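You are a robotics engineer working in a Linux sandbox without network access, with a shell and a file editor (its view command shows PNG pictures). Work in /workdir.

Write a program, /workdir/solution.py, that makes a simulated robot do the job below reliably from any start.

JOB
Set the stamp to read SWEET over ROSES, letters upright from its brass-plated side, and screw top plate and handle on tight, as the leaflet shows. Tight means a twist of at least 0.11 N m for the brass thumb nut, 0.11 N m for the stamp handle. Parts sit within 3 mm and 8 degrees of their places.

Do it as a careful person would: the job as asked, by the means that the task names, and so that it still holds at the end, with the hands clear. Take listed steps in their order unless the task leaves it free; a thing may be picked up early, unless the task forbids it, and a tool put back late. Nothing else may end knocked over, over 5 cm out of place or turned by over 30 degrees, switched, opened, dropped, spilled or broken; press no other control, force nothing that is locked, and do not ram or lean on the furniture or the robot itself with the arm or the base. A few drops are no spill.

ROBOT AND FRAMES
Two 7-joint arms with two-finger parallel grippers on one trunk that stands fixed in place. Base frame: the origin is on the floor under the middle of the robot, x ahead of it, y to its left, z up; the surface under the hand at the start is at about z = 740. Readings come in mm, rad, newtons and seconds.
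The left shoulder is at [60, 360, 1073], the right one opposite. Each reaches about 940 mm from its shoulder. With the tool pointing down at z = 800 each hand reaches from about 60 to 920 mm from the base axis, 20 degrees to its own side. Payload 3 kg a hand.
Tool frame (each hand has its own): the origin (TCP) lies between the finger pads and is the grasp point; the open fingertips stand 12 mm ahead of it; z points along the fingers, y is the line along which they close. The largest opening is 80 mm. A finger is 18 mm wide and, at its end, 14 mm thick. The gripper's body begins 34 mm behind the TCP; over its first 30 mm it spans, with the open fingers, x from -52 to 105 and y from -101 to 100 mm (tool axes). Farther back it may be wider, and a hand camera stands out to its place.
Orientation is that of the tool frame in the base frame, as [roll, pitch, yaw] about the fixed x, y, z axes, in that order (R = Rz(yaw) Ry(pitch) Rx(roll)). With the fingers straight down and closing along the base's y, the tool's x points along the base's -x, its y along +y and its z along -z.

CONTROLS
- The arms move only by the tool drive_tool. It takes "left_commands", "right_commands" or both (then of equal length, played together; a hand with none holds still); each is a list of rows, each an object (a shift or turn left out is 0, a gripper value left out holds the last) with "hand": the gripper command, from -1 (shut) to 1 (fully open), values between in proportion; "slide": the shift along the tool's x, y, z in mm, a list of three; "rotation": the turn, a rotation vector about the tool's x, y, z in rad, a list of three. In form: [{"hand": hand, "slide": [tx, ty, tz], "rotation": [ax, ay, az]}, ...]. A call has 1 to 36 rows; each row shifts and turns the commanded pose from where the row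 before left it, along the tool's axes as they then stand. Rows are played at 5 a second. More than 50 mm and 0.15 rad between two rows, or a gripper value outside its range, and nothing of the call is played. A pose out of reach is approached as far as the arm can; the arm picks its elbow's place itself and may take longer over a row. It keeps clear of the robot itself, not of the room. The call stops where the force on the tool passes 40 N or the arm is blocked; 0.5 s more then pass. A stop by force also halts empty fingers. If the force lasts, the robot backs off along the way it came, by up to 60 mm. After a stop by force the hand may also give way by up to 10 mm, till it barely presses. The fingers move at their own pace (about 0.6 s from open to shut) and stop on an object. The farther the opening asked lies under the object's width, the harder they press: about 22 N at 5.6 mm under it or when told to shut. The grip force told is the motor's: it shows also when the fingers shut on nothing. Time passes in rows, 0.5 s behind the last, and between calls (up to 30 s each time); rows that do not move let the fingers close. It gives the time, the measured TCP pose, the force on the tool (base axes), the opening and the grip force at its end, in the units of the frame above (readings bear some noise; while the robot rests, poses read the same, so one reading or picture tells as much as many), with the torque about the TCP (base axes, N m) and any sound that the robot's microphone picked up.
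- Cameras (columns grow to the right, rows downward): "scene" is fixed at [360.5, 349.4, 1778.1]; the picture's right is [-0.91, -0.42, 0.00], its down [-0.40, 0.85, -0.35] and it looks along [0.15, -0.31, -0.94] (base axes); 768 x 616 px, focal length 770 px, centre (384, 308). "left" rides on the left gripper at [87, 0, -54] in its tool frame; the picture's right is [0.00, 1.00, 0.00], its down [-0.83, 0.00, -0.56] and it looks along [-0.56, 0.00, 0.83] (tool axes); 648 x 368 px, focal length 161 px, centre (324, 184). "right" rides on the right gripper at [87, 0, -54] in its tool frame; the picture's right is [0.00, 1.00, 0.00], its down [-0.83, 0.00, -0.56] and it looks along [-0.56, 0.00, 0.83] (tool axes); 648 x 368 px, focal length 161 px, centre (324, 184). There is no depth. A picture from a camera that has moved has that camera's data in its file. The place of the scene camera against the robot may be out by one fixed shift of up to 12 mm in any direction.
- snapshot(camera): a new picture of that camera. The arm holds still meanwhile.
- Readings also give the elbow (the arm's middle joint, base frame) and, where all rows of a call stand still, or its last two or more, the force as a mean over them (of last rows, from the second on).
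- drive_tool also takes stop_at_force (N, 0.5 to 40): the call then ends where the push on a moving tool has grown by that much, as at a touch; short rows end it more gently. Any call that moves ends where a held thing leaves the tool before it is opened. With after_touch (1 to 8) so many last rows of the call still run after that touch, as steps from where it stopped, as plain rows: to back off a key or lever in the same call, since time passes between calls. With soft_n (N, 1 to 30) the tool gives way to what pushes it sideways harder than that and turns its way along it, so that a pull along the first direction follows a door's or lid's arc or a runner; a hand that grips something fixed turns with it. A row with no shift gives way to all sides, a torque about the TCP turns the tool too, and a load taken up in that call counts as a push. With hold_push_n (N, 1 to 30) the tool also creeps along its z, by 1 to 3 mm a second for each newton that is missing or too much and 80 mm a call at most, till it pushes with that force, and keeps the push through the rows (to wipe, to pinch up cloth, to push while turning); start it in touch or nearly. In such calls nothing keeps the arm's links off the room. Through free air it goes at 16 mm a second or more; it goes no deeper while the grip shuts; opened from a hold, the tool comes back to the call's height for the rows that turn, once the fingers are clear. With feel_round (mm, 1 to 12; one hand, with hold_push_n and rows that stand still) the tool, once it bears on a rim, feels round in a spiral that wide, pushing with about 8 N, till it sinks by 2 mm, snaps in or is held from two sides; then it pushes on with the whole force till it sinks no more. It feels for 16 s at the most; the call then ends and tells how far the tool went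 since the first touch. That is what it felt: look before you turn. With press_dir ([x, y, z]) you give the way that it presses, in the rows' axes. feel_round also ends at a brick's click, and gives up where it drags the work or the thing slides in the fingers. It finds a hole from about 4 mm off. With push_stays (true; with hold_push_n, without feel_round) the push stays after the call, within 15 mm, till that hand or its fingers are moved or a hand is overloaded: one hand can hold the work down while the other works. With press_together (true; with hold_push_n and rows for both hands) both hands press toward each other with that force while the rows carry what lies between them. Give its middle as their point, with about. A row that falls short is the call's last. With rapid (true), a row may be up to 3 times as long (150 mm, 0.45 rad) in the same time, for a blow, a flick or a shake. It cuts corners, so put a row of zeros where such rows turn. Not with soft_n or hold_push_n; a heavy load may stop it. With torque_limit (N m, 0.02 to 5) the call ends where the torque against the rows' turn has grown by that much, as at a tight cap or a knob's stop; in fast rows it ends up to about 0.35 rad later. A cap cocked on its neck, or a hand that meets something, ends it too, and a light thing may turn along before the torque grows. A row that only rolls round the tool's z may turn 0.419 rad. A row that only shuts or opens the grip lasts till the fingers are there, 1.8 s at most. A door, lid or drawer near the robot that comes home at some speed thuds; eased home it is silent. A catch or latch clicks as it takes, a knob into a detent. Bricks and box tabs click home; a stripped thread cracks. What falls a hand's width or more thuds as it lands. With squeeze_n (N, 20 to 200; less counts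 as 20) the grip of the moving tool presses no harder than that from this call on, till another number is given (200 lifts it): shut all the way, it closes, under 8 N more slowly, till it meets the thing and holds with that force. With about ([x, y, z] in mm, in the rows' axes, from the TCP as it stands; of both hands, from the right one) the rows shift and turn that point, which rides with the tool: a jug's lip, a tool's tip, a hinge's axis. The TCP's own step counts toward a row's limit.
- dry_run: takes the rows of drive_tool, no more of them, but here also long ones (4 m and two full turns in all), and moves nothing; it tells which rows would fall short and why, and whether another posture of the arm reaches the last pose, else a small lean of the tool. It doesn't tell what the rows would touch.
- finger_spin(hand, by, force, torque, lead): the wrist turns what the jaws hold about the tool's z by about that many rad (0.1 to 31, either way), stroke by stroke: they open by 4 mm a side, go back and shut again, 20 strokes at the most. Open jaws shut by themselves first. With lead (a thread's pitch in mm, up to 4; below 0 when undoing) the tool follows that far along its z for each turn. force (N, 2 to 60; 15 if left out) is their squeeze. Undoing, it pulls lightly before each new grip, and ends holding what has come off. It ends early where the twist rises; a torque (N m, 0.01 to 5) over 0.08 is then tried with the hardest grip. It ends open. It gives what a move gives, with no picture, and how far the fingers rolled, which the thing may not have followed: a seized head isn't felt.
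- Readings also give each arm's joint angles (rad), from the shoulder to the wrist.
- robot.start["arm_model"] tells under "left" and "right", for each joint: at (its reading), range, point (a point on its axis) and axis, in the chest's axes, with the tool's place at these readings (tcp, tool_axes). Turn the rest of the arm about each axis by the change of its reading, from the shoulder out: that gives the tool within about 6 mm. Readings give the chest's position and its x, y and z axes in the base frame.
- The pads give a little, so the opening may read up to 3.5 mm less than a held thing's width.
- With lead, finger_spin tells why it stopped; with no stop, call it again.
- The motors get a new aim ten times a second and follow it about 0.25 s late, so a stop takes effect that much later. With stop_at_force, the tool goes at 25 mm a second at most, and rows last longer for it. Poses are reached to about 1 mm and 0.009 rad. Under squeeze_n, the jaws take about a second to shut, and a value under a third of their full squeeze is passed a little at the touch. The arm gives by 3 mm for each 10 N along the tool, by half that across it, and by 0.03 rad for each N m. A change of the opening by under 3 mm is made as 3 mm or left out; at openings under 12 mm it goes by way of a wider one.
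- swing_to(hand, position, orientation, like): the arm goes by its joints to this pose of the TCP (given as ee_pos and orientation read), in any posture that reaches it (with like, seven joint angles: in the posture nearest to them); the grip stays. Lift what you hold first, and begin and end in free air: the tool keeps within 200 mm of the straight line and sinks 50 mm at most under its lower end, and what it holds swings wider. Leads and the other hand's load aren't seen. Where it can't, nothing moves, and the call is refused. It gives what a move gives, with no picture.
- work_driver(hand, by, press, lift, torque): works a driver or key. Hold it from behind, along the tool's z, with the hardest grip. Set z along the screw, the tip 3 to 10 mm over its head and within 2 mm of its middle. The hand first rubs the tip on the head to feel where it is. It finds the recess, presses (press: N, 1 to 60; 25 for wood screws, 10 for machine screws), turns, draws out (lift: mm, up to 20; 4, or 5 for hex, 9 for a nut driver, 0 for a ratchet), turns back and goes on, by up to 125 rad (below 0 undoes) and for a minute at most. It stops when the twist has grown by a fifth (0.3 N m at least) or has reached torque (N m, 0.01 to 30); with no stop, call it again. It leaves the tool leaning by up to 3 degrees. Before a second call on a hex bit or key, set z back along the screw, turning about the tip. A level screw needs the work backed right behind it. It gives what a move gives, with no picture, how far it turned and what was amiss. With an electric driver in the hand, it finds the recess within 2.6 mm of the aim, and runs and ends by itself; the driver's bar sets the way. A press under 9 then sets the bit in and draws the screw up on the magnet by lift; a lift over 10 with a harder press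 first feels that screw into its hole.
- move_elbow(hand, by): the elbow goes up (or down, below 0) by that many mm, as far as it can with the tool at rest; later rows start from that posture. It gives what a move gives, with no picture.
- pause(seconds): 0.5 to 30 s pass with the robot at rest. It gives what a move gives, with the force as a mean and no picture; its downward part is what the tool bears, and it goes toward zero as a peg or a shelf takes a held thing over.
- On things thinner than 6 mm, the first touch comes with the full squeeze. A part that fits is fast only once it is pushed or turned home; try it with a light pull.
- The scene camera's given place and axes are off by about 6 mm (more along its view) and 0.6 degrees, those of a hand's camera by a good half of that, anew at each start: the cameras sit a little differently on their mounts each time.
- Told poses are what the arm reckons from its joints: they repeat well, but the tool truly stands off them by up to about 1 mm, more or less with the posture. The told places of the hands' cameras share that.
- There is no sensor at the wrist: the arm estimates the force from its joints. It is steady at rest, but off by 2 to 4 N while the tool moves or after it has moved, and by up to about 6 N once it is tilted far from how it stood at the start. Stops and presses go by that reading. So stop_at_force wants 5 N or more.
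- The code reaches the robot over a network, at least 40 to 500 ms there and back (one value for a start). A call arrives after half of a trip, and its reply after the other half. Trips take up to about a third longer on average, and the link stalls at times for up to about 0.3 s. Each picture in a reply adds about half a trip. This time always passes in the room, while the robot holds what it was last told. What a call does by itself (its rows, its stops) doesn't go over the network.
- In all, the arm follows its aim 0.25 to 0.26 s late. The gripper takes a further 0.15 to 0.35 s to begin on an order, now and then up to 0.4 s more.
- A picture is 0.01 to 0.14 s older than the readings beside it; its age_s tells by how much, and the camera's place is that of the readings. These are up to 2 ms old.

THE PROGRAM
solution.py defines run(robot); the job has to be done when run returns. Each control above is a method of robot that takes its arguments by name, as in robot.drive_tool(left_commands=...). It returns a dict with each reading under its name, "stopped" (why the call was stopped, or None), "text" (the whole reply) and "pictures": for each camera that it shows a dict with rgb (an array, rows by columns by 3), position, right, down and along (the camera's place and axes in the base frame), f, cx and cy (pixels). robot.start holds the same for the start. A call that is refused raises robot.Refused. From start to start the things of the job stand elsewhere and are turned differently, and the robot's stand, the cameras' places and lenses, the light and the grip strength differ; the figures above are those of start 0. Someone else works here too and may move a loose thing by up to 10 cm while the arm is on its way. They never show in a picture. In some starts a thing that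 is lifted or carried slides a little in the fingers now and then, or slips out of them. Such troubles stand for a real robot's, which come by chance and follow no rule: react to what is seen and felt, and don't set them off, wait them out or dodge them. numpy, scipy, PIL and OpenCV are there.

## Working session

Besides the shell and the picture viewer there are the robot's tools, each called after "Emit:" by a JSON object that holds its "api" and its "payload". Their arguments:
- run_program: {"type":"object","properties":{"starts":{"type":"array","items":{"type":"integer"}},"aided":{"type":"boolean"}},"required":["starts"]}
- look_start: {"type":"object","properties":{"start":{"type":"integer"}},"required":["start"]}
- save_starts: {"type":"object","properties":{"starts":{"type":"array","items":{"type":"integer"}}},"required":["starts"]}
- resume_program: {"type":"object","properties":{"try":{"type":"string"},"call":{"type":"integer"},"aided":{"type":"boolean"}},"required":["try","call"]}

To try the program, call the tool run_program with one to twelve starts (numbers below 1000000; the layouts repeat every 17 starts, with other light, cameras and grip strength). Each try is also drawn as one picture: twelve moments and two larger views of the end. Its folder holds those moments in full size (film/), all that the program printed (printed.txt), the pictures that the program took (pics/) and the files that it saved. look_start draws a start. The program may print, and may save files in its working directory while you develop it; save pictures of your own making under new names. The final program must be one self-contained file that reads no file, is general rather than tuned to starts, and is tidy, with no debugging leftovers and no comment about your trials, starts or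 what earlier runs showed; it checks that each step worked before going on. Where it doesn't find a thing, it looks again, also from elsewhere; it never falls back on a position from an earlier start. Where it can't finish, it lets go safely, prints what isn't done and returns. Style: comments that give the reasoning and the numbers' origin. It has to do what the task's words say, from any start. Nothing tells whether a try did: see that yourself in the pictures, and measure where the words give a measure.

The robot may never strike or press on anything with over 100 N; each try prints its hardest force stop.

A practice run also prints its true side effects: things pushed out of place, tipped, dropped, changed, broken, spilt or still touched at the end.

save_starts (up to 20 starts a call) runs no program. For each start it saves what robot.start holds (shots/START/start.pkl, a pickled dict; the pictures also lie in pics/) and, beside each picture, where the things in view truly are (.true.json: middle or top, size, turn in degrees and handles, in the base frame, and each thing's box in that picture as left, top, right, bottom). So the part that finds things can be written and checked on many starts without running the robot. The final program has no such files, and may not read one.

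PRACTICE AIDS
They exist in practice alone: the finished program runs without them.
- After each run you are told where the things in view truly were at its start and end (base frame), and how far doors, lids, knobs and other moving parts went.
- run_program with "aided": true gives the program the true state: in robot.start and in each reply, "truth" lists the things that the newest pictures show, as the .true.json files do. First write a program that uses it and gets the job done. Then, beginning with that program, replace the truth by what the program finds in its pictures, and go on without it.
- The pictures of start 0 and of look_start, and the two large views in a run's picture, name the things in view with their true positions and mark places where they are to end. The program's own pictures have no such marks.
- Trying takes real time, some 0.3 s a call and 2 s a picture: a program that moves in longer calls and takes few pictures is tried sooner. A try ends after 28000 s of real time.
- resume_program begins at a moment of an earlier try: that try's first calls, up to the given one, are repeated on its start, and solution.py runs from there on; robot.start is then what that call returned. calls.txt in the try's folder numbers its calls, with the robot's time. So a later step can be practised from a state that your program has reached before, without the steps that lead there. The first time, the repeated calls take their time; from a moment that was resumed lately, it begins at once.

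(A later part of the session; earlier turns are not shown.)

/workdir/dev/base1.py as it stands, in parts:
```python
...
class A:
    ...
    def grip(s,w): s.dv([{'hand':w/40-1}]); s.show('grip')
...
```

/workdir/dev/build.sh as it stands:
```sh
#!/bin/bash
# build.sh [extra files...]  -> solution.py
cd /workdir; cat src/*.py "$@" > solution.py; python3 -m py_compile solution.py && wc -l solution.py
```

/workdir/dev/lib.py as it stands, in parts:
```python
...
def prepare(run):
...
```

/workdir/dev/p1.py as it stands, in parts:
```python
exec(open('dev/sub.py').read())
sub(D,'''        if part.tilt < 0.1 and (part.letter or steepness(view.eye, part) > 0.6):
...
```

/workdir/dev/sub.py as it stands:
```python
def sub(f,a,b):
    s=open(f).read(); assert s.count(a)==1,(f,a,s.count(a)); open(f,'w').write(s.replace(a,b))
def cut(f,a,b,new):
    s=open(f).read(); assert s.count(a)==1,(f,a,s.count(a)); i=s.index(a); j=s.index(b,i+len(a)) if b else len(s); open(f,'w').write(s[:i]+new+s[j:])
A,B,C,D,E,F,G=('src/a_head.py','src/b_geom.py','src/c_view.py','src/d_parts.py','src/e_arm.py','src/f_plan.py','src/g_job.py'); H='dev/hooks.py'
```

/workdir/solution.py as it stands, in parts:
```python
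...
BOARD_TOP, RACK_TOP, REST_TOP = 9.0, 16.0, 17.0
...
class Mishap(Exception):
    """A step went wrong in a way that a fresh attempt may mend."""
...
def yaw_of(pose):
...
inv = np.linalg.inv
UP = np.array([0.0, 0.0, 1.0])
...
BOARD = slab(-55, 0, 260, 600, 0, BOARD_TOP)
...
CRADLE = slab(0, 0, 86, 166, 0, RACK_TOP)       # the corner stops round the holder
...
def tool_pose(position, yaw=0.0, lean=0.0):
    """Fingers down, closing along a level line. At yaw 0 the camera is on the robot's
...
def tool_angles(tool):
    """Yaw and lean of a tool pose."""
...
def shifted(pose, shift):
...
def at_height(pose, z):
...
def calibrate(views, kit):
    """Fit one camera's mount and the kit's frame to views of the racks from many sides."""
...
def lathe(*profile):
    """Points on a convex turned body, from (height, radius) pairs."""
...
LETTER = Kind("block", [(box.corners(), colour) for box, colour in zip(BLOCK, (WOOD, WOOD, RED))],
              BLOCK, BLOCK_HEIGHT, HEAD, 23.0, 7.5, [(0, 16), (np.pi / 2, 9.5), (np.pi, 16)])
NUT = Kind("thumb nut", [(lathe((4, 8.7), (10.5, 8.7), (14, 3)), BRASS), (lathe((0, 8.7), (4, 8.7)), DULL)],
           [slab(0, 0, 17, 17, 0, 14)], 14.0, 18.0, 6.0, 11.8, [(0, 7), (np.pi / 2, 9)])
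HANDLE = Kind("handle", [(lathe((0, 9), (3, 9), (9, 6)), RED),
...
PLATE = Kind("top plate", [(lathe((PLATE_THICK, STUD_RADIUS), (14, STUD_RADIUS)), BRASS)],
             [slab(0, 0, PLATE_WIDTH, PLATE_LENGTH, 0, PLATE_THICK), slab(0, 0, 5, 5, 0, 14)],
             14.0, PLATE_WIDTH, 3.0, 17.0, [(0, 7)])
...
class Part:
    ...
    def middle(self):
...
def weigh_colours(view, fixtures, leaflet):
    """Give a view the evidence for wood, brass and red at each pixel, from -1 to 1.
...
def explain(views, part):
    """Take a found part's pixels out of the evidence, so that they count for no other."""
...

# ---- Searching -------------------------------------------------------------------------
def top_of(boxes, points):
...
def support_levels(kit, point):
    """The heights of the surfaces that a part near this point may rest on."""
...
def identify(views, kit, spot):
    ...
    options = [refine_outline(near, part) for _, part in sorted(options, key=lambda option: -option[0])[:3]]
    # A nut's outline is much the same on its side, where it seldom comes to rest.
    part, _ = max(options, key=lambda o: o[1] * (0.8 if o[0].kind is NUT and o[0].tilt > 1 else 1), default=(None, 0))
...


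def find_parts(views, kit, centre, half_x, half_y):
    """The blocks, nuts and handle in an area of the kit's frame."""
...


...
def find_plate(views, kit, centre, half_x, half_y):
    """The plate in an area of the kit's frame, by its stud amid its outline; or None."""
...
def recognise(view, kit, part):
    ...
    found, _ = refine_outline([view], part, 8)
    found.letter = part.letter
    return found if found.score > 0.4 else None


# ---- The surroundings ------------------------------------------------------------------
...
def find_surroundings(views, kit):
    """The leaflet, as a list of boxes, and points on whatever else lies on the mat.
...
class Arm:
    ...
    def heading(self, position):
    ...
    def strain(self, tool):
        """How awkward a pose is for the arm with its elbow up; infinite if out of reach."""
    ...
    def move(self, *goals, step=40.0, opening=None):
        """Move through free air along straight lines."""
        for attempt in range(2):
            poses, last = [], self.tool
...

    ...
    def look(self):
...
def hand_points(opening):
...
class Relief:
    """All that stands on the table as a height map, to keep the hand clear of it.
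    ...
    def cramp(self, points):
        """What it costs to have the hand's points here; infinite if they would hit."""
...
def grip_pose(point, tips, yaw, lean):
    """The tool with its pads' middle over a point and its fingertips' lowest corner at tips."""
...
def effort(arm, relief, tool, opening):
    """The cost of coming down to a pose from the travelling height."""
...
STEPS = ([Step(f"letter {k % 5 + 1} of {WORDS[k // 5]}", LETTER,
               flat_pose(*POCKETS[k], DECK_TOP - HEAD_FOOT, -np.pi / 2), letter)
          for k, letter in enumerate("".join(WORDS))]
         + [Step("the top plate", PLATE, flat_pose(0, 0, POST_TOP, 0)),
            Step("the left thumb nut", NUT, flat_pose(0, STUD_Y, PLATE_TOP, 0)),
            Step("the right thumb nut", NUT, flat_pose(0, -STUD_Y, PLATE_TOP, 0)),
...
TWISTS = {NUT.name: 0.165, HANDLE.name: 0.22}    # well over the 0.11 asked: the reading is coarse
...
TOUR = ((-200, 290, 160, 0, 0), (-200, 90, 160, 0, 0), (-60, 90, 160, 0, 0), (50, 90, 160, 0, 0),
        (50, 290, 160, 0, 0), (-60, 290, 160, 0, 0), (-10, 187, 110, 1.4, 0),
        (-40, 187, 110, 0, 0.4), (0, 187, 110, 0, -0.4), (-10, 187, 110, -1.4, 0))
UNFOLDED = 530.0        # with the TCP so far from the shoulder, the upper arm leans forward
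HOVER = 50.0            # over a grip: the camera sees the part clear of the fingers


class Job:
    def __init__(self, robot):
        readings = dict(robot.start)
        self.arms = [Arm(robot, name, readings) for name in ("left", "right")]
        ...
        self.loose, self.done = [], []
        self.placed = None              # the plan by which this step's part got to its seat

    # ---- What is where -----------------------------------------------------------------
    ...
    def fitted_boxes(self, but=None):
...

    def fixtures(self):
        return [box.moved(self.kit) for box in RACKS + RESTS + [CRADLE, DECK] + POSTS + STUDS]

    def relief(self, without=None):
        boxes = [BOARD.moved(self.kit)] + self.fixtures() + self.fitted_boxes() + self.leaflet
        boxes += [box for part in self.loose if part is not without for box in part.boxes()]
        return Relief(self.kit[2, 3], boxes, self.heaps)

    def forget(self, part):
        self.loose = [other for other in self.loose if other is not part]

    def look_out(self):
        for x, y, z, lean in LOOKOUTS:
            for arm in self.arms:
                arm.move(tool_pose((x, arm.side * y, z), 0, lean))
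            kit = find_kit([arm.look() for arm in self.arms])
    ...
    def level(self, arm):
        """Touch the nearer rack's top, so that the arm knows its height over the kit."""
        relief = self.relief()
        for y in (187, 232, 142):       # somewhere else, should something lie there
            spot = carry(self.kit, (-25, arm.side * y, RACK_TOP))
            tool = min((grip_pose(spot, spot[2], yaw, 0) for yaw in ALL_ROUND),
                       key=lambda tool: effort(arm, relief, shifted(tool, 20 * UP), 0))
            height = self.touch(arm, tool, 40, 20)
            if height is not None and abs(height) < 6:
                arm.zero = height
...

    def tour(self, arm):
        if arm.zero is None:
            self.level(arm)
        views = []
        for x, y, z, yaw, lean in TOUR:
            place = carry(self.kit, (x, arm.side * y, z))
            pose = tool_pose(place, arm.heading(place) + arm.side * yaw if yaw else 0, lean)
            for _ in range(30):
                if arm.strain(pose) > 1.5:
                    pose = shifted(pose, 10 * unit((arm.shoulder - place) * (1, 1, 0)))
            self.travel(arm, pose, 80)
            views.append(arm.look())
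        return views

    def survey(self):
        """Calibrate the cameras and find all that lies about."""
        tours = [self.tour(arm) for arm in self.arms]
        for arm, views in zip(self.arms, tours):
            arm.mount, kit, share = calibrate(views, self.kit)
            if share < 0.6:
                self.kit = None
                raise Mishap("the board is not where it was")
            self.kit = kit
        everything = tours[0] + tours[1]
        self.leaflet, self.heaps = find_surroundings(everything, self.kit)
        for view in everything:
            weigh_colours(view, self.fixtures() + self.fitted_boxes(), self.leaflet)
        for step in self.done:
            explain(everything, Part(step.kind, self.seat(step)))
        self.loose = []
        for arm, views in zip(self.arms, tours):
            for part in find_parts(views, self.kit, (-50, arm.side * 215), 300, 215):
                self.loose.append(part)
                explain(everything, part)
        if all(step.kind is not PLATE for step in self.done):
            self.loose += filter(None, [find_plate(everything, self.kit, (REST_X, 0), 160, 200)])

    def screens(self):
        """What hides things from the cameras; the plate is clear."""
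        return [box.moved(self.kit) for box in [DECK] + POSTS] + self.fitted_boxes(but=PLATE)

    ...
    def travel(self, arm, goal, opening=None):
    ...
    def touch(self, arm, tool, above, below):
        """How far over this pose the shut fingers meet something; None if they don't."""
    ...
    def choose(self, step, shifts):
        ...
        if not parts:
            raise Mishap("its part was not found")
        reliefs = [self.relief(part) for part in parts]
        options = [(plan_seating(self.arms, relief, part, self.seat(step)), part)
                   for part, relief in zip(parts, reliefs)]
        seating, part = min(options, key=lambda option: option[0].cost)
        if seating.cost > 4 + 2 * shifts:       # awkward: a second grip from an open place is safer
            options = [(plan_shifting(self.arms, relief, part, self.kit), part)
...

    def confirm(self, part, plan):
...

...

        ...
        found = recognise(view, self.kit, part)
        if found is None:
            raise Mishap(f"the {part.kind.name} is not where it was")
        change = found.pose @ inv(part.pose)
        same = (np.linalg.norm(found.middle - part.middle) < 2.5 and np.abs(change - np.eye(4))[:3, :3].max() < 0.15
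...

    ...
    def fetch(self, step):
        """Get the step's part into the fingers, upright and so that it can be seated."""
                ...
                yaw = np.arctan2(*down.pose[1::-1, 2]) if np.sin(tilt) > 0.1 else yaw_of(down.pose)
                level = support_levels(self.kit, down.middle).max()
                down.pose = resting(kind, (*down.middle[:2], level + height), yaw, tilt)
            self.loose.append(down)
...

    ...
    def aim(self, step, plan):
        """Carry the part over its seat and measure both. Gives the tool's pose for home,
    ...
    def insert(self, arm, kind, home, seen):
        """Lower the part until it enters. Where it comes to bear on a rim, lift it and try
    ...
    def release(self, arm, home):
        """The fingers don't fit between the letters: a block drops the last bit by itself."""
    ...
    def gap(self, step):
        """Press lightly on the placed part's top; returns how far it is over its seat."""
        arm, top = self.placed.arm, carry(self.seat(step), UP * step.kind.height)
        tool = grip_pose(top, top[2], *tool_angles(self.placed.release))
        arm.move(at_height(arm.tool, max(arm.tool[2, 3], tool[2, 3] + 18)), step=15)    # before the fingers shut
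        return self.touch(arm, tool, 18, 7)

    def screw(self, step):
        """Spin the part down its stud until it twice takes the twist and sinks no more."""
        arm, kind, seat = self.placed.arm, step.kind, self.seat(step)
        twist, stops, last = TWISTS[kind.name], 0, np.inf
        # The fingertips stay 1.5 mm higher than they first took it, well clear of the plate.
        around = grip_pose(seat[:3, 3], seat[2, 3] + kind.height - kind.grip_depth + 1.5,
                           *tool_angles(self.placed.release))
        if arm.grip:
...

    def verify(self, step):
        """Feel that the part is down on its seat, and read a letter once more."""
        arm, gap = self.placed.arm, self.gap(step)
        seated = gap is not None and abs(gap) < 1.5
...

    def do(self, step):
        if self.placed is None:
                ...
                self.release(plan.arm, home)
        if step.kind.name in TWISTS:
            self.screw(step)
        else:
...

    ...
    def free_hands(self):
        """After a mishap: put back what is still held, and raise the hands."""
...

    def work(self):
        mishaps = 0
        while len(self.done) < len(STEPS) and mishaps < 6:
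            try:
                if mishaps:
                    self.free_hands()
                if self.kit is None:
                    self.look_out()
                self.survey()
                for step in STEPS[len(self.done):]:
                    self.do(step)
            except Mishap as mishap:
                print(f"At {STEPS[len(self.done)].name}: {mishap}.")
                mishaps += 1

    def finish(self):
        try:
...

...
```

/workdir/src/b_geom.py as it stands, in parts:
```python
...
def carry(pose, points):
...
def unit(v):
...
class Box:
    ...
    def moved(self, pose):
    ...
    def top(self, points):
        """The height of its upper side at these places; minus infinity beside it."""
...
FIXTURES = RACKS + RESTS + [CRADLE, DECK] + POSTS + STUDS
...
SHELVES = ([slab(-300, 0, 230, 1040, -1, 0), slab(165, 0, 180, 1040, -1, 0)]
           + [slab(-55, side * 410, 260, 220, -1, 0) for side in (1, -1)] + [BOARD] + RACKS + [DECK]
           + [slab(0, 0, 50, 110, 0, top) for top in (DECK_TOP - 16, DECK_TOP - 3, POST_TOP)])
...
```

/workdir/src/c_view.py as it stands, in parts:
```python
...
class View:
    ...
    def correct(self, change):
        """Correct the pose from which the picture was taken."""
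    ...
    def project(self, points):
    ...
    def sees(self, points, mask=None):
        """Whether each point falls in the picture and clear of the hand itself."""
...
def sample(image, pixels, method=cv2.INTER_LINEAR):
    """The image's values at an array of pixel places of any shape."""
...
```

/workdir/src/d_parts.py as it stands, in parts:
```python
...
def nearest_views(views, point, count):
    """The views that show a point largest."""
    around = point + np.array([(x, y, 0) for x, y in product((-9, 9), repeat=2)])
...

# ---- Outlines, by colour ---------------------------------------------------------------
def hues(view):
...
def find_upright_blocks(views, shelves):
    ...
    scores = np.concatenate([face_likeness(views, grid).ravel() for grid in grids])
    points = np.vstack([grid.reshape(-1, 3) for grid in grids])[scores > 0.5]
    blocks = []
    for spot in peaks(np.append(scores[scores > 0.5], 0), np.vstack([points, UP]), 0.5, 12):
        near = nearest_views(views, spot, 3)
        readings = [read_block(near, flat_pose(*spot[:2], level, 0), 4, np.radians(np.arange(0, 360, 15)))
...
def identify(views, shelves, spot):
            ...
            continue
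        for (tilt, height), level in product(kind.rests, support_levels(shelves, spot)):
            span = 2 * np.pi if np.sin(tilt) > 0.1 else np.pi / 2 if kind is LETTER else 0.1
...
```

```bash
cd /workdir && export OMP_NUM_THREADS=1 OPENBLAS_NUM_THREADS=1; cat > /tmp/e.py <<'EOF'
exec(open('dev/sub.py').read())
cut(D,'''    """The views that show a point largest."""''','''# ---- Outlines''','''    """The views that show a level patch round a point largest."""
    around = point + np.array([(x, y, 0) for x, y in product((-9, 9), repeat=2)])
    showing = [view for view in views if view.sees(around).all()]
    return sorted(showing, key=lambda view: -(view.eye - point)[2] / np.linalg.norm(view.eye - point) ** 3)[:count]


''')
cut(D,'''    points = np.vstack([grid.reshape(-1, 3) for grid in grids])[scores > 0.5]''','''        near = nearest_views(views, spot, 3)''','''    blocks = []
    for spot in peaks(scores, np.vstack([grid.reshape(-1, 3) for grid in grids]), LEGIBLE, 12):
''')
EOF
python3 /tmp/e.py; cat > /tmp/v.py <<'EOF'
exec(open("dev/lib.py").read())
def feat(views,mid,level):
    g=level_grid((*mid[:2],level+15.5),7,7,0.5); r=np.linalg.norm((g-g.mean((0,1)))[...,:2],axis=-1); Z=[];H=[]
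    for v in views:
        im=np.log(v.rgb[...,:2].mean(2,np.float32)+10); p=sample(im,v.project(g)); gx,gy=np.gradient(cv2.GaussianBlur(p,(0,0),0.8)); m=r<4.5
        z=((gx+1j*gy)**2)[m]; Z.append(z.sum()/np.abs(z).sum())
    pts=level_shifts(3,0.5)+(*mid[:2],level+14); ring=np.array([(5.5*np.cos(a),5.5*np.sin(a),0) for a in ALL_ROUND])
    h=[np.percentile(sample(im,v.project(pts[:,None]+ring)),20,axis=1)-sample(im,v.project(pts)) for v in views for im in [np.log(v.rgb[...,:2].mean(2,np.float32)+10)]]
    return abs(np.mean(Z)),np.degrees(np.angle(np.mean(Z))/2)+90,np.median(h,0).max(),np.abs(Z)
def two(run):
    VV,kit,fitted,T=prepare(run); sh=[s.moved(kit) for s in SHELVES]
    for t in T:
        if t['name'][-3:]!='nut': continue
        p=identify(VV,sh,np.array(t['centre'],float))
        if p is None or p.kind is not NUT: print(run,'none',t['tilt']); continue
        f=feat(nearest_views(VV,p.middle,4),p.middle,lowest_point(NUT,p.pose))
        print(run,t['tilt'],t.get('turn'),f'fit {np.degrees(p.tilt):.0f} coh {f[0]:.2f} dir {f[1]:.0f} hole {f[2]:.2f}',f[3],flush=True)
from multiprocessing import Pool
cv2.setNumThreads(1)
Pool(2).map(two,[f'019_start{s}' for s in (6,15,0,2,3,4)]+['018_start14:26','018_start13:66']+[os.path.basename(f)[6:-4] for f in sorted(glob.glob('dev/cache_*'))][:10],1)
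EOF
python3 /tmp/v.py
```

```text
019_start15 0 None fit 0 coh 0.16 dir 91 hole -0.25 [0.63 0.1  0.73 0.6 ]
019_start15 0 None fit 0 coh 0.12 dir 89 hole -0.01 [0.41 0.37 0.18 0.64]
019_start6 0 None fit 0 coh 0.10 dir 110 hole -0.47 [0.11 0.69 0.14 0.54]
019_start6 87 None fit 0 coh 0.46 dir 90 hole -0.35 [0.29 0.46 0.45 0.71]
019_start2 91 None fit 0 coh 0.22 dir 159 hole -0.27 [0.09 0.08 0.66 0.29]
019_start2 0 None fit 0 coh 0.37 dir 118 hole 0.06 [0.5  0.67 0.3  0.62]
019_start0 none 180
019_start0 180 None fit 0 coh 0.13 dir 74 hole 0.65 [0.18 0.13 0.68 0.83]
019_start4 0 None fit 0 coh 0.38 dir 114 hole -0.15 [0.91 0.08 0.43 0.66]
019_start3 87 None fit 0 coh 0.24 dir 64 hole -0.21 [0.45 0.46 0.1  0.21]
019_start3 0 None fit 0 coh 0.03 dir 32 hole -0.17 [0.07 0.14 0.4  0.56]
019_start4 0 None fit 0 coh 0.32 dir 97 hole -0.10 [0.75 0.76 0.32 0.1 ]
018_start14:26 0 None fit 0 coh 0.33 dir 68 hole -0.09 [0.64 0.56 0.4  0.3 ]
018_start14:26 0 None fit 0 coh 0.11 dir 97 hole 0.07 [0.72 0.34 0.61 0.73]
018_start13:66 0 None fit 0 coh 0.40 dir 118 hole -0.37 [0.19 0.76 0.63 0.2 ]
018_start13:66 0 None fit 0 coh 0.21 dir 115 hole -0.29 [0.54 0.03 0.46 0.45]
011_start34 0 None fit 0 coh 0.12 dir 81 hole -0.07 [0.76 0.12 0.68 0.68]
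011_start34 0 None fit 0 coh 0.25 dir 134 hole -0.09 [0.12 0.62 0.17 0.45]
011_start36 0 None fit 0 coh 0.29 dir 90 hole -0.12 [0.08 0.35 0.75 0.69]
011_start36 0 None fit 0 coh 0.38 dir 130 hole 0.03 [0.59 0.7  0.54 0.7 ]
011_start39 0 None fit 0 coh 0.18 dir 104 hole -0.02 [0.7  0.72 0.63 0.73]
011_start39 0 None fit 0 coh 0.07 dir 44 hole -0.24 [0.29 0.28 0.4  0.18]
011_start40 0 None fit 0 coh 0.23 dir 86 hole -0.31 [0.29 0.29 0.39 0.64]
011_start40 0 None fit 0 coh 0.35 dir 140 hole -0.25 [0.33 0.13 0.7  0.51]
011_start43 0 None fit 0 coh 0.25 dir 2 hole -0.18 [0.05 0.24 0.42 0.72]
011_start43 0 None fit 0 coh 0.34 dir 86 hole -0.08 [0.43 0.77 0.21 0.72]
011_start44 0 None fit 0 coh 0.14 dir 142 hole -0.18 [0.07 0.22 0.33 0.4 ]
011_start44 0 None fit 0 coh 0.06 dir 147 hole -0.03 [0.34 0.21 0.25 0.77]
012_start37 0 None fit 0 coh 0.37 dir 86 hole -0.09 [0.85 0.79 0.68 0.85]
012_start37 0 None fit 0 coh 0.18 dir 70 hole -0.23 [0.03 0.42 0.08 0.71]
012_start38 0 None fit 0 coh 0.31 dir 96 hole 0.09 [0.77 0.62 0.02 0.46]
012_start38 0 None fit 0 coh 0.23 dir 132 hole -0.07 [0.75 0.55 0.75 0.11]
012_start41 0 None fit 0 coh 0.11 dir 107 hole -0.31 [0.11 0.46 0.62 0.75]
012_start41 0 None fit 0 coh 0.22 dir 162 hole -0.03 [0.06 0.63 0.73 0.72]
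012_start42 0 None fit 0 coh 0.28 dir 120 hole -0.03 [0.33 0.71 0.65 0.13]
012_start42 0 None fit 0 coh 0.18 dir 87 hole -0.36 [0.62 0.03 0.77 0.34]
```

```bash
cd /workdir && export OMP_NUM_THREADS=1 OPENBLAS_NUM_THREADS=1; cat > /tmp/v.py <<'EOF'
exec(open("dev/lib.py").read())
def feat(views,mid,level):
    ims=[np.log(v.rgb[...,:2].mean(2,np.float32)+4) for v in views]; out=[]
    ring=np.array([(5.8*np.cos(a),5.8*np.sin(a),0) for a in ALL_ROUND]); sh=level_shifts(4,0.8)
    for tilt,h,yaw in [(np.pi/2,9,y) for y in np.radians(np.arange(0,360,15))]+[(np.pi,7,0)]:
        P=resting(NUT,(*mid[:2],level+h),yaw,tilt); s=[];w=[]
        for v,im in zip(views,ims):
            c=-unit(v.eye-P[:3,3])@P[:3,2]
            if c>0.35:
                d=np.linalg.norm(v.eye-P[:3,3]); w.append(c*(170/d)**2)
                s.append(np.percentile(sample(im,v.project(sh[:,None]+carry(P,ring))),20,axis=1)-sample(im,v.project(sh+P[:3,3])))
        if s: sc=(np.array(w)@np.array(s))/(sum(w)+0.3); out.append((round(float(sc.max()),2),round(np.degrees(tilt)),round(np.degrees(yaw)),round(float(sum(w)),1)))
    return sorted(out)[::-1][:2]
def two(run):
    VV,kit,fitted,T=prepare(run); sh=[s.moved(kit) for s in SHELVES]
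    for t in T:
        if t['name'][-3:]!='nut': continue
        c=np.array(t['centre'],float)
        print(run,t['tilt'],feat(nearest_views(VV,c,8),c+(1,-1,0),c[2]-(9 if 60<t['tilt']<120 else 7)),flush=True)
from multiprocessing import Pool
cv2.setNumThreads(1)
Pool(2).map(two,[f'019_start{s}' for s in (6,15,0,2,3,4)]+['018_start14:26','018_start13:66']+[os.path.basename(f)[6:-4] for f in sorted(glob.glob('dev/cache_*'))][:6],1)
EOF
python3 /tmp/v.py
```

```text
019_start15 0 [(0.18, 90, 120, 0.6), (0.17, 90, 345, 0.5)]
019_start15 0 [(0.13, 90, 90, 0.2), (0.12, 90, 75, 0.2)]
019_start6 0 [(0.46, 90, 240, 0.4), (0.37, 90, 255, 0.3)]
019_start6 87 [(0.87, 90, 315, 1.9), (0.76, 90, 300, 2.0)]
019_start0 180 [(1.5, 180, 0, 2.7), (0.55, 90, 165, 0.2)]
019_start0 180 [(1.52, 180, 0, 4.5), (0.37, 90, 135, 0.2)]
019_start2 91 [(0.98, 90, 255, 0.5), (0.93, 90, 240, 0.4)]
019_start2 0 [(0.1, 90, 330, 0.3), (0.06, 90, 345, 0.8)]
019_start3 87 [(0.58, 90, 315, 2.0), (0.56, 90, 330, 2.0)]
019_start3 0 [(0.4, 90, 195, 0.5), (0.25, 90, 210, 0.5)]
019_start4 0 [(0.12, 90, 255, 0.7), (0.1, 90, 240, 0.4)]
019_start4 0 [(0.23, 90, 90, 0.2), (0.23, 90, 0, 1.8)]
018_start14:26 0 [(0.45, 90, 45, 1.8), (0.29, 90, 90, 0.7)]
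018_start14:26 0 [(0.35, 90, 15, 1.6), (0.27, 90, 30, 1.7)]
018_start13:66 0 [(0.2, 90, 195, 0.6), (0.2, 90, 120, 0.2)]
018_start13:66 0 [(0.37, 90, 105, 0.2), (0.31, 90, 120, 0.2)]
011_start34 0 [(0.21, 90, 135, 0.6), (0.18, 90, 150, 0.6)]
011_start34 0 [(0.4, 90, 135, 0.6), (0.31, 90, 180, 0.4)]
011_start36 0 [(0.21, 90, 165, 0.7), (0.11, 90, 180, 0.6)]
011_start36 0 [(0.01, 90, 135, 0.2), (-0.0, 90, 30, 1.7)]
011_start39 0 [(0.11, 90, 345, 1.5), (0.11, 90, 300, 0.7)]
011_start39 0 [(0.28, 90, 120, 0.6), (0.28, 90, 45, 0.4)]
011_start40 0 [(0.32, 90, 165, 0.8), (0.27, 90, 180, 0.7)]
011_start40 0 [(0.4, 90, 150, 0.5), (0.37, 90, 165, 0.4)]
011_start43 0 [(0.28, 90, 135, 0.4), (0.21, 90, 195, 0.5)]
011_start43 0 [(0.04, 90, 330, 2.1), (0.02, 90, 345, 2.4)]
011_start44 0 [(0.27, 90, 195, 0.5), (0.21, 90, 180, 0.5)]
011_start44 0 [(0.13, 90, 195, 0.1), (0.13, 90, 135, 0.6)]
```

```bash
cd /workdir && export OMP_NUM_THREADS=1 OPENBLAS_NUM_THREADS=1; cat > /tmp/e.py <<'EOF'
exec(open('dev/sub.py').read())
sub(D,'[(0, 7), (np.pi / 2, 9)])','[(0, 7), (np.pi / 2, 9), (np.pi, 7)])')
sub(D,'''# ---- Searching ---''','''# ---- Which way up a nut is ---------------------------------------------------------------
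def turn_by_hollow(views, nut, rests):
    """A nut's outline is much the same in any position, but its threaded hollow shows as
    a dark spot in a brighter ring. Gives the nut in the one of these rests that fits such
    a spot; if there is none, as it was."""
    ring = lathe((0, 5.8))
    images = [np.log(view.rgb[..., :2].mean(2, np.float32) + 4) for view in views]
    shifts, level = level_shifts(4, 0.8), lowest_point(NUT, nut.pose)
    best = (0.6, nut)       # a dome's mirrorings reach 0.45
    for tilt, height in rests:
        for yaw in np.radians(np.arange(0, 360, 15)) if np.sin(tilt) > 0.1 else [0.0]:
            pose, total, weights = resting(NUT, (*nut.middle[:2], level + height), yaw, tilt), 0 * shifts[:, 0], 0.3
            for view, image in zip(views, images):
                way = pose[:3, 3] - view.eye
                weight = max(0.0, unit(way) @ pose[:3, 2] - 0.25) * 170 ** 2 / (way @ way)
                around = sample(image, view.project(shifts[:, None] + carry(pose, ring)))
                total += weight * (np.percentile(around, 20, axis=1) - sample(image, view.project(shifts + pose[:3, 3])))
                weights += weight
            if total.max() / weights > best[0]:
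                best = (total.max() / weights, Part(NUT, shifted(pose, shifts[total.argmax()]), nut.score))
    return best[1]


# ---- Searching ---''')
sub(D,'product(kind.rests, support_levels(shelves, spot)):','product(kind.rests[:1 if kind is NUT else None], support_levels(shelves, spot)):')
cut(D,"    # A nut's outline is much the same on its side",'def find_parts','''    part, _ = max(options, key=lambda option: option[1], default=(None, 0))
    if part is None or part.score < 0.33:
        return None
    return turn_by_hollow(nearest_views(views, spot, 8), part, NUT.rests[1:]) if part.kind is NUT else part


''')
sub(D,'''    found.letter = part.letter
    return found if''','''    found.letter = part.letter
    if part.kind is NUT and np.sin(part.tilt) < 0.1:
        found = turn_by_hollow([view], Part(NUT, resting(NUT, found.middle, 0, 0), found.score), NUT.rests[2:])
    return found if''')
sub(E,'''        """Move through free air along straight lines."""
''','''        """Move through free air along straight lines, more gently with a part."""
        step = min(step, 25.0) if self.grip else step
''')

cut(G,"HOVER = 50.0 ","\n\nclass Job",'''# Further views when something has gone wrong: a part may have rolled far, or be hidden.
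WIDE_TOUR = ((-320, 50, 160, 0, 0), (-320, 260, 160, 0, 0), (-220, 440, 160, 0, 0),
             (0, 440, 160, 0, 0), (20, 150, 130, -0.8, -0.3), (-120, 60, 130, 0.8, 0))
HOVER = 50.0            # over a grip: the camera sees the part clear of the fingers
''')
sub(G,'''(0, 187, 110, 0, -0.4), (-10, 187, 110, -1.4, 0))''','''(0, 187, 110, 0, -0.4), (-10, 187, 110, -1.4, 0), (0, 20, 125, 0, 0))''')
sub(G,'''        self.placed = None              # the plan by which this step's part got to its seat
''','''        self.placed = None              # once this step's part is in: the arm, and its pose there
        self.misses = []                # places where a close look did not bear the survey out
        self.mishaps = 0
''')
cut(G,'    def fixtures(self):','    def forget(','''    def relief(self, without=None):
        boxes = [box.moved(self.kit) for box in [BOARD] + FIXTURES] + self.fitted_boxes() + self.leaflet
        boxes += [box for part in self.loose if part is not without for box in part.boxes()]
        return Relief(self.kit[2, 3], boxes, self.heaps)

    def approach(self, arms, point):
        """The arm and its pose that put the shut fingers on a point most easily."""
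        relief = self.relief()
        return min(((arm, grip_pose(point, point[2], yaw, 0)) for arm, yaw in product(arms, ALL_ROUND)),
                   key=lambda option: effort(option[0], relief, shifted(option[1], 20 * UP), 0))

''')
cut(G,'''        relief = self.relief()
        for y in (187''','''            if height is not None and''','''        for y in (187, 232, 142):       # somewhere else, should something lie there
            height = self.touch(*self.approach([arm], carry(self.kit, (-25, arm.side * y, RACK_TOP))), 40, 20)
''')
cut(G,'    def tour(self, arm):','    def screens(self):','''    def tour(self, arm):
        """Pictures of the arm's half of the table."""
        if arm.zero is None:
            self.level(arm)
        stations, relief, views = list(TOUR), self.relief(), []
        if self.mishaps:        # from other places each time
            stations += list(WIDE_TOUR + np.random.default_rng(self.mishaps).uniform(
                -1, 1, (len(WIDE_TOUR), 5)) * (30, 30, 0, 0.5, 0))
        for x, y, z, yaw, lean in stations:
            place = carry(self.kit, (x, arm.side * y, z))
            pose = tool_pose(place, arm.heading(place) + arm.side * yaw if yaw else 0, lean)
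            for shift in sorted(range(-150, 300, 10), key=abs):
                near = shifted(pose, shift * unit((arm.shoulder - place) * (1, 1, 0)))
                if arm.strain(near) + relief.cramp(carry(near, hand_points(80))) < 1.5:
                    self.travel(arm, near, 80)
                    views.append(arm.look())
                    break
        return views

    def calibrated_views(self):
        """Both arms' tours, brought to agree on where the kit is."""
        tours, kits = [self.tour(arm) for arm in self.arms], []
        for arm, views in zip(self.arms, tours):
            arm.mount, kit, share = calibrate(views, self.kit)
            kits.append(kit)
            if share < 0.6:
                self.kit = None
                raise Mishap("the board is not where it was")
        self.kit = shifted(kits[0], (kits[1] - kits[0])[:3, 3] / 2)
        for views, kit in zip(tours, kits):
            for view in views:
                view.correct(self.kit @ inv(kit))
        return tours[0] + tours[1]

    def survey(self):
        """Find all that lies about."""
        views = self.calibrated_views()
        self.leaflet, self.heaps = find_surroundings(views, self.kit)
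        fitted = [Part(step.kind, self.seat(step)) for step in self.done]
        for view in views:
            weigh_colours(view, self.kit, self.fitted_boxes(), self.leaflet)
        for part in fitted:
            explain(views, part)
        shelves = [shelf.moved(self.kit) for shelf in SHELVES]
        shelves += [part.boxes()[0] for part in fitted + self.loose if part.kind is PLATE]
        self.loose = [part for part in find_parts(views, shelves)
                      if all(np.linalg.norm(part.middle - other.middle) > 8 for other in fitted)]
        if all(part.kind is not PLATE for part in fitted):
            self.loose += filter(None, [find_plate(views, self.kit, (-60, 0), 225, 200)])

''')
sub(G,'weigh_colours(view, self.fixtures() + self.fitted_boxes(), self.leaflet)\n        found','weigh_colours(view, self.kit, self.fitted_boxes(), self.leaflet)\n        found')
sub(G,'''            raise Mishap("its part was not found")
''','''            raise Mishap("its part was not found")
        # Of like parts, one that has fallen on the holder goes first, a doubtful one last.
        ranks = [sum(np.linalg.norm(part.middle - miss) < 15 for miss in self.misses)
                 - 1.5 * (CRADLE.moved(self.kit).top(part.middle) > 0) for part in parts]
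        parts = [part for part, rank in zip(parts, ranks) if rank == min(ranks)]
''')
sub(G,'''        if found is None:
            raise''','''        if found is None:
            self.misses.append(part.middle)
            raise''')
sub(G,'''                level = support_levels(self.kit, down.middle).max()
''','''                level = lowest_point(kind, plan.release @ plan.grip.hold)
''')
sub(G,'''        arm, top = self.placed.arm, carry(self.seat(step), UP * step.kind.height)
        tool = grip_pose(top, top[2], *tool_angles(self.placed.release))
        arm.move(at_height(arm.tool, max(arm.tool[2, 3], tool[2, 3] + 18)), step=15)    # before the fingers shut
''','''        (arm, home), top = self.placed, carry(self.seat(step), UP * step.kind.height)
        tool = grip_pose(top, top[2], *tool_angles(home))
        arm.move(at_height(arm.tool, max(arm.tool[2, 3], tool[2, 3] + 18)), step=15)    # before the fingers shut
''')
sub(G,'arm, kind, seat = self.placed.arm, step.kind, self.seat(step)','(arm, home), kind, seat = self.placed, step.kind, self.seat(step)')
sub(G,'''kind.grip_depth + 1.5,
                           *tool_angles(self.placed.release))''','''kind.grip_depth + 1.5, *tool_angles(home))''')
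sub(G,'arm, gap = self.placed.arm, self.gap(step)','arm, gap = self.placed[0], self.gap(step)')
cut(G,'    def do(self, step):','''        if step.kind.name in TWISTS:
            self.screw''','''    def notice_placed(self, step):
        """A mishap may have left the step's part in its place all the same."""
        seat = self.seat(step)
        for part in self.loose:
            off = inv(seat) @ part.pose
            if (part.kind is step.kind and part.letter == step.letter and part.tilt < 0.2
                    and np.linalg.norm(off[:2, 3]) < 3 and abs(off[2, 3]) < 7
                    and (part.kind is not LETTER or abs(yaw_of(off)) < 0.2)):
                self.forget(part)
                self.placed = self.approach(self.arms, carry(seat, UP * step.kind.height))

    def do(self, step):
        self.notice_placed(step)
        if self.placed is None:
            plan = self.fetch(step)
            home, seen = self.aim(step, plan)
            self.insert(plan.arm, step.kind, home, seen)
            self.placed = (plan.arm, home)
            if step.kind.name not in TWISTS:
                self.release(plan.arm, home)
''')
cut(G,'    def work(self):','    def finish','''    def work(self):
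        while len(self.done) < len(STEPS) and self.mishaps < 8:
            try:
                if self.mishaps:
                    self.free_hands()
                if self.kit is None:
                    self.look_out()
                self.survey()
                for step in STEPS[len(self.done):]:
                    self.do(step)
            except Mishap as mishap:
                print(f"At {STEPS[len(self.done)].name}: {mishap}.")
                self.mishaps += 1

''')
EOF
python3 /tmp/e.py; dev/build.sh dev/hooks.py; python3 -m pyflakes solution.py 2>/dev/null | head; time python3 dev/t13.py drop old
```

```text
1966 solution.py
019_start15 12 18s reads 17 real 0.71 false 0.00 BAD ['block~0[-25 -19  27] s0.68 (T block~90 e9)', 'block~0[-333  -47   16] s0.61 (T block~0 e1)'] MISSED ['block~90[-24 -17  36]', 'block~90[ -55 -188   25]']
019_start6 12 18s reads 14 real 0.82 false 0.35 BAD ['thumb nut~90[-29 109  18] s0.74 (T b nut~87 e6)'] MISSED ['block~0[17 44 27]']
019_start2 13 16s reads 19 real 0.79 false 0.27 BAD ['block~90[-155 -169   18] s0.59 (T block~123 e8)', 'thumb nut~0[-101  -43   16] s0.39 (T b nut~91 e7)'] MISSED []
019_start0 13 16s reads 12 real 0.80 false 0.00 BAD ['block~90[ 30 101  18] s0.48 (T block~78 e4)'] MISSED []
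019_start4 13 17s reads 25 real 0.81 false 0.62 BAD [] MISSED []
019_start3 13 18s reads 33 real 0.81 false 0.51 BAD ['thumb nut~0[ 51 104  16] s0.57 (T b nut~87 e2)'] MISSED []
018_start14:26 13 15s reads 18 real 0.71 false 0.26 BAD [] MISSED []
018_start13:66 13 20s reads 45 real 0.81 false 0.59 BAD [] MISSED []
011_start34 13 14s reads 8 real 0.84 false 0.00 BAD [] MISSED []
011_start36 13 17s reads 20 real 0.77 false 0.51 BAD [] MISSED []
011_start39 13 15s reads 12 real 0.75 false 0.61 BAD ['block~0[207 251  16] s0.69 (T block~0 e3)'] MISSED []
011_start40 13 17s reads 14 real 0.85 false 0.33 BAD [] MISSED []
011_start43 13 15s reads 12 real 0.71 false 0.33 BAD [] MISSED ['andle~89[-139 -227   24]', 'andle~79[ -93 -203   23]']
011_start44 13 15s reads 12 real 0.85 false 0.39 BAD [] MISSED []
012_start37 13 15s reads 12 real 0.69 false 0.00 BAD [] MISSED []
012_start38 14 17s reads 20 real 0.79 false 0.44 BAD ['block~0[  74 -357   16] s0.33 (T andle~90 e80)'] MISSED []
012_start41 13 16s reads 15 real 0.78 false 0.00 BAD [] MISSED []
012_start42 13 15s reads 13 real 0.80 false 0.41 BAD [] MISSED []
012_start45 13 15s reads 13 real 0.84 false 0.00 BAD [] MISSED []
012_start46 13 16s reads 14 real 0.85 false 0.00 BAD [] MISSED []
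012_start47 13 15s reads 15 real 0.81 false 0.51 BAD [] MISSED []
012_start48 13 17s reads 22 real 0.73 false 0.60 BAD [] MISSED []
012_start49 13 16s reads 12 real 0.89 false 0.38 BAD [] MISSED []
012_start50 13 14s reads 12 real 0.71 false 0.00 BAD [] MISSED []
real	3m32.146s
user	6m47.569s
sys	0m1.124s
```

```bash
cd /workdir; ls; wc -l src/*.py dev/*.py solution.py; cat dev/build.sh; cat dev/hooks.py
```

```text
__pycache__
dev
pics
runs
shots
solution.py
src
start0
viz
    44 src/a_head.py
   161 src/b_geom.py
   222 src/c_view.py
   557 src/d_parts.py
   182 src/e_arm.py
   228 src/f_plan.py
   485 src/g_job.py
    39 dev/base0.py
    53 dev/base1.py
    26 dev/e1.py
    21 dev/e2.py
    28 dev/e3.py
    36 dev/e4.py
    42 dev/e5.py
    10 dev/e6.py
    72 dev/fit0.py
    44 dev/geo.py
    87 dev/hooks.py
    17 dev/lay.py
   106 dev/lib.py
    31 dev/m1.py
    20 dev/m2.py
    14 dev/mont.py
     9 dev/p1.py
    20 dev/res.py
     5 dev/sub.py
    13 dev/t1.py
    10 dev/t10.py
    31 dev/t11.py
    14 dev/t12.py
    23 dev/t13.py
    26 dev/t2.py
    49 dev/t3.py
     9 dev/t4.py
    20 dev/t5.py
    43 dev/t6.py
    13 dev/t7.py
    27 dev/t8.py
    15 dev/t9.py
     4 dev/v.py
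    32 dev/x_drop.py
    25 dev/x_dry.py
    60 dev/x_survey.py
  1966 solution.py
  4939 total
#!/bin/bash
# build.sh [extra files...]  -> solution.py
cd /workdir; cat src/*.py "$@" > solution.py; python3 -m py_compile solution.py && wc -l solution.py


# ---- development hooks ----
import pickle as _pickle, traceback as _tb, time as _time
np.set_printoptions(suppress=True, precision=2, linewidth=200)
_LOG = []
_TR = open("trace.txt", "w")
_N = [0]
_STATE = {}
def _p(*a):
    print(f"[{_N[0]:3d} {_STATE.get('clock', 0):6.1f}]", *a, file=_TR, flush=True)
_look0 = Arm.look
def _look(self):
    view = _look0(self)
    reply = _STATE['reply']; picture = reply["pictures"][self.name]
    meta = {k: v for k, v in picture.items() if k != "rgb"}; meta['position'] = self.levelled(meta['position'])
    _LOG.append(dict(arm=self.name, meta=meta, png=cv2.imencode(".png", picture["rgb"])[1], tool=self.tool, opening=self.opening,
                     mount=np.array(self.mount), truth=reply.get("truth"), clock=self.readings["clock"], call=_N[0],
                     who=[f.name for f in _tb.extract_stack()[-8:-1]], joints=self.readings[self.name + "_joint angles"]))
    return view
Arm.look = _look
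class _Robot:
    def __init__(s, r): s._r = r; s.start = r.start; s.Refused = r.Refused
    def __getattr__(s, n):
        f = getattr(s._r, n)
        def g(**kw):
            _N[0] += 1
            out = _STATE['reply'] = f(**kw)
            _STATE['clock'] = out.get('clock', _STATE.get('clock', 0))
            extra = [l for l in out['text'].split('\n') if l and not l.startswith(('left', 'right', 'chest', 'clock', 'stopped', 'stops so far'))] if n != 'snapshot' else []
            h = kw.get('hand') or ('left' if 'left_commands' in kw else 'right')
            if n != 'snapshot' and out[h + '_elbow'][2] < 1100: extra.append(f"ELBOW {out[h + '_elbow']}")
            if n in ('finger_spin', 'swing_to') or extra or (out.get('stopped') and 'as much as was asked' not in out['stopped']):
                _p('     *', n, h, out.get('stopped'), extra, out[h + '_ee_pos'], out[h + '_width'], out[h + '_joint angles'][:3] if n == 'swing_to' else '')
            return out
        return g
def _truth(point):
    T = [t for t in (_LOG[-1]['truth'] or []) if 'centre' in t and t['name'] not in ('stamp holder', 'stamp project board')]
    if not T: return ''
    t = min(T, key=lambda t: np.linalg.norm(np.subtract(t['centre'], point)))
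    return f"T:{t['name'][-5:]} {np.subtract(t['centre'], point)} tilt {t.get('tilt')}"
def _ang(t): return np.array(tool_angles(t))
def _wrap(owner, name, after=None, before=None):
    f = owner[name] if isinstance(owner, dict) else getattr(owner, name)
    def g(*a, **k):
        if before: before(*a, **k)
        try:
            out = f(*a, **k)
        except Mishap as e:
            if not getattr(e, 'told', 0): _p('!!! MISHAP in', name, e); e.told = 1
            raise
        if after: after(out, *a, **k)
        return out
    if isinstance(owner, dict): owner[name] = g
    else: setattr(owner, name, g)
def _caller(): return [f.name for f in _tb.extract_stack() if f.name not in ('g', '<lambda>', '_caller', '_feel', '_face', '_outl')][-1]
G = globals()
_wrap(Job, 'survey', lambda o, j: _p('survey', j.kit[:3, 3], [(p.letter or p.kind.name[:5]) + ('' if p.tilt < .05 else f'~{p.tilt:.1f}') + str(np.round(p.middle[:2]).astype(int)) for p in j.loose], [a.mount[:3] for a in j.arms]))
def _save(j, s):
    _p('== ', s.name, s.letter or '')
    _STATE.setdefault('jobs', {})[_N[0]] = dict(kit=j.kit, holder=j.holder, leaflet=[(b.low, b.high, b.pose) for b in j.leaflet], heaps=j.heaps,
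        loose=[(p.kind.name, p.pose, p.letter) for p in j.loose], done=len(j.done), mounts=[a.mount for a in j.arms], zeros=[a.zero for a in j.arms])
_wrap(Job, 'do', before=_save)
_wrap(Job, 'choose', lambda o, j, s, n: _p('  plan', 'seat' if o[2] else 'SHIFT', o[0].letter, np.round(o[0].middle), f'tilt {o[0].tilt:.1f}', o[1].arm.name, f'cost {o[1].cost:.1f}', _ang(o[1].grip.tool), '>', _ang(o[1].release), np.round(o[1].release[:2, 3]), o[1].grip.opening))
_wrap(G, 'recognise', lambda o, v, k, p: _p(f'  recog #{len(_LOG) - 1}', None if o is None else (o.letter, round(o.score, 2), o.middle - p.middle), f'dz {v.tool[2, 3] - _LOG[-1]["tool"][2, 3]:.2f}', _truth((o or p).middle)))
_wrap(Job, 'pick', lambda o, j, p, pl: _p('  picked w', pl.arm.opening, 'miss', (inv(pl.arm.tool) @ pl.grip.tool)[:3, 3]))
_wrap(Job, 'measure_holder', lambda o, j, v, p=(): _p(f'  holder #{len(_LOG) - 1}', j.kit[:2, 3], f'{yaw_of(j.kit) * 1000:.1f}', j.holder[:2, 3], f'{yaw_of(j.holder) * 1000:.1f}', f'dz {v.tool[2, 3] - _LOG[-1]["tool"][2, 3]:.2f}'))
def _face(o, v, poses, *a):
    if _caller() in ('aim', 'verify'): _p('  face', _caller(), round(o.score, 2), 'tool-frame shift', v[0].tool[:3, :3].T @ (o.pose - poses[0])[:3, 3], _truth(o.middle))
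_wrap(G, 'match_face', _face)
def _outl(o, v, kind, poses, *a):
    if _caller() in ('aim', 'verify'): _p('  outline', _caller(), round(o[0].score, 2), (o[0].pose - poses[0])[:3, 3], _truth(o[0].middle))
_wrap(G, 'match_outline', _outl)
_wrap(Job, 'insert', before=lambda j, a, k, h, s: _STATE.update(home=h))
def _feel(o, arm, goal, *a, **k):
    if _caller() == 'insert': _p('    peck', (goal - _STATE['home'])[:2, 3], '->', (arm.tool - _STATE['home'])[:3, 3], o, arm.readings[arm.name + '_contact_force'])
    elif _caller() == 'touch': pass
    elif o: _p('    touch in', _caller(), (arm.tool - goal)[:3, 3], arm.readings[arm.name + '_contact_force'])
_wrap(Arm, 'feel', _feel)
_wrap(Job, 'touch', lambda o, j, a, *r: _p('    gap', a.name, o and round(o, 2)))
for _n in ('put_down', 'aim', 'screw', 'verify', 'confirm', 'cross'): _wrap(Job, _n)
_run = job if "job" in globals() else run
def run(robot):
    try:
        _run(_Robot(robot))
    finally:
        _pickle.dump(_LOG, open("log.pkl", "wb")); _pickle.dump(_STATE.get('jobs'), open("jobs.pkl", "wb"))
```

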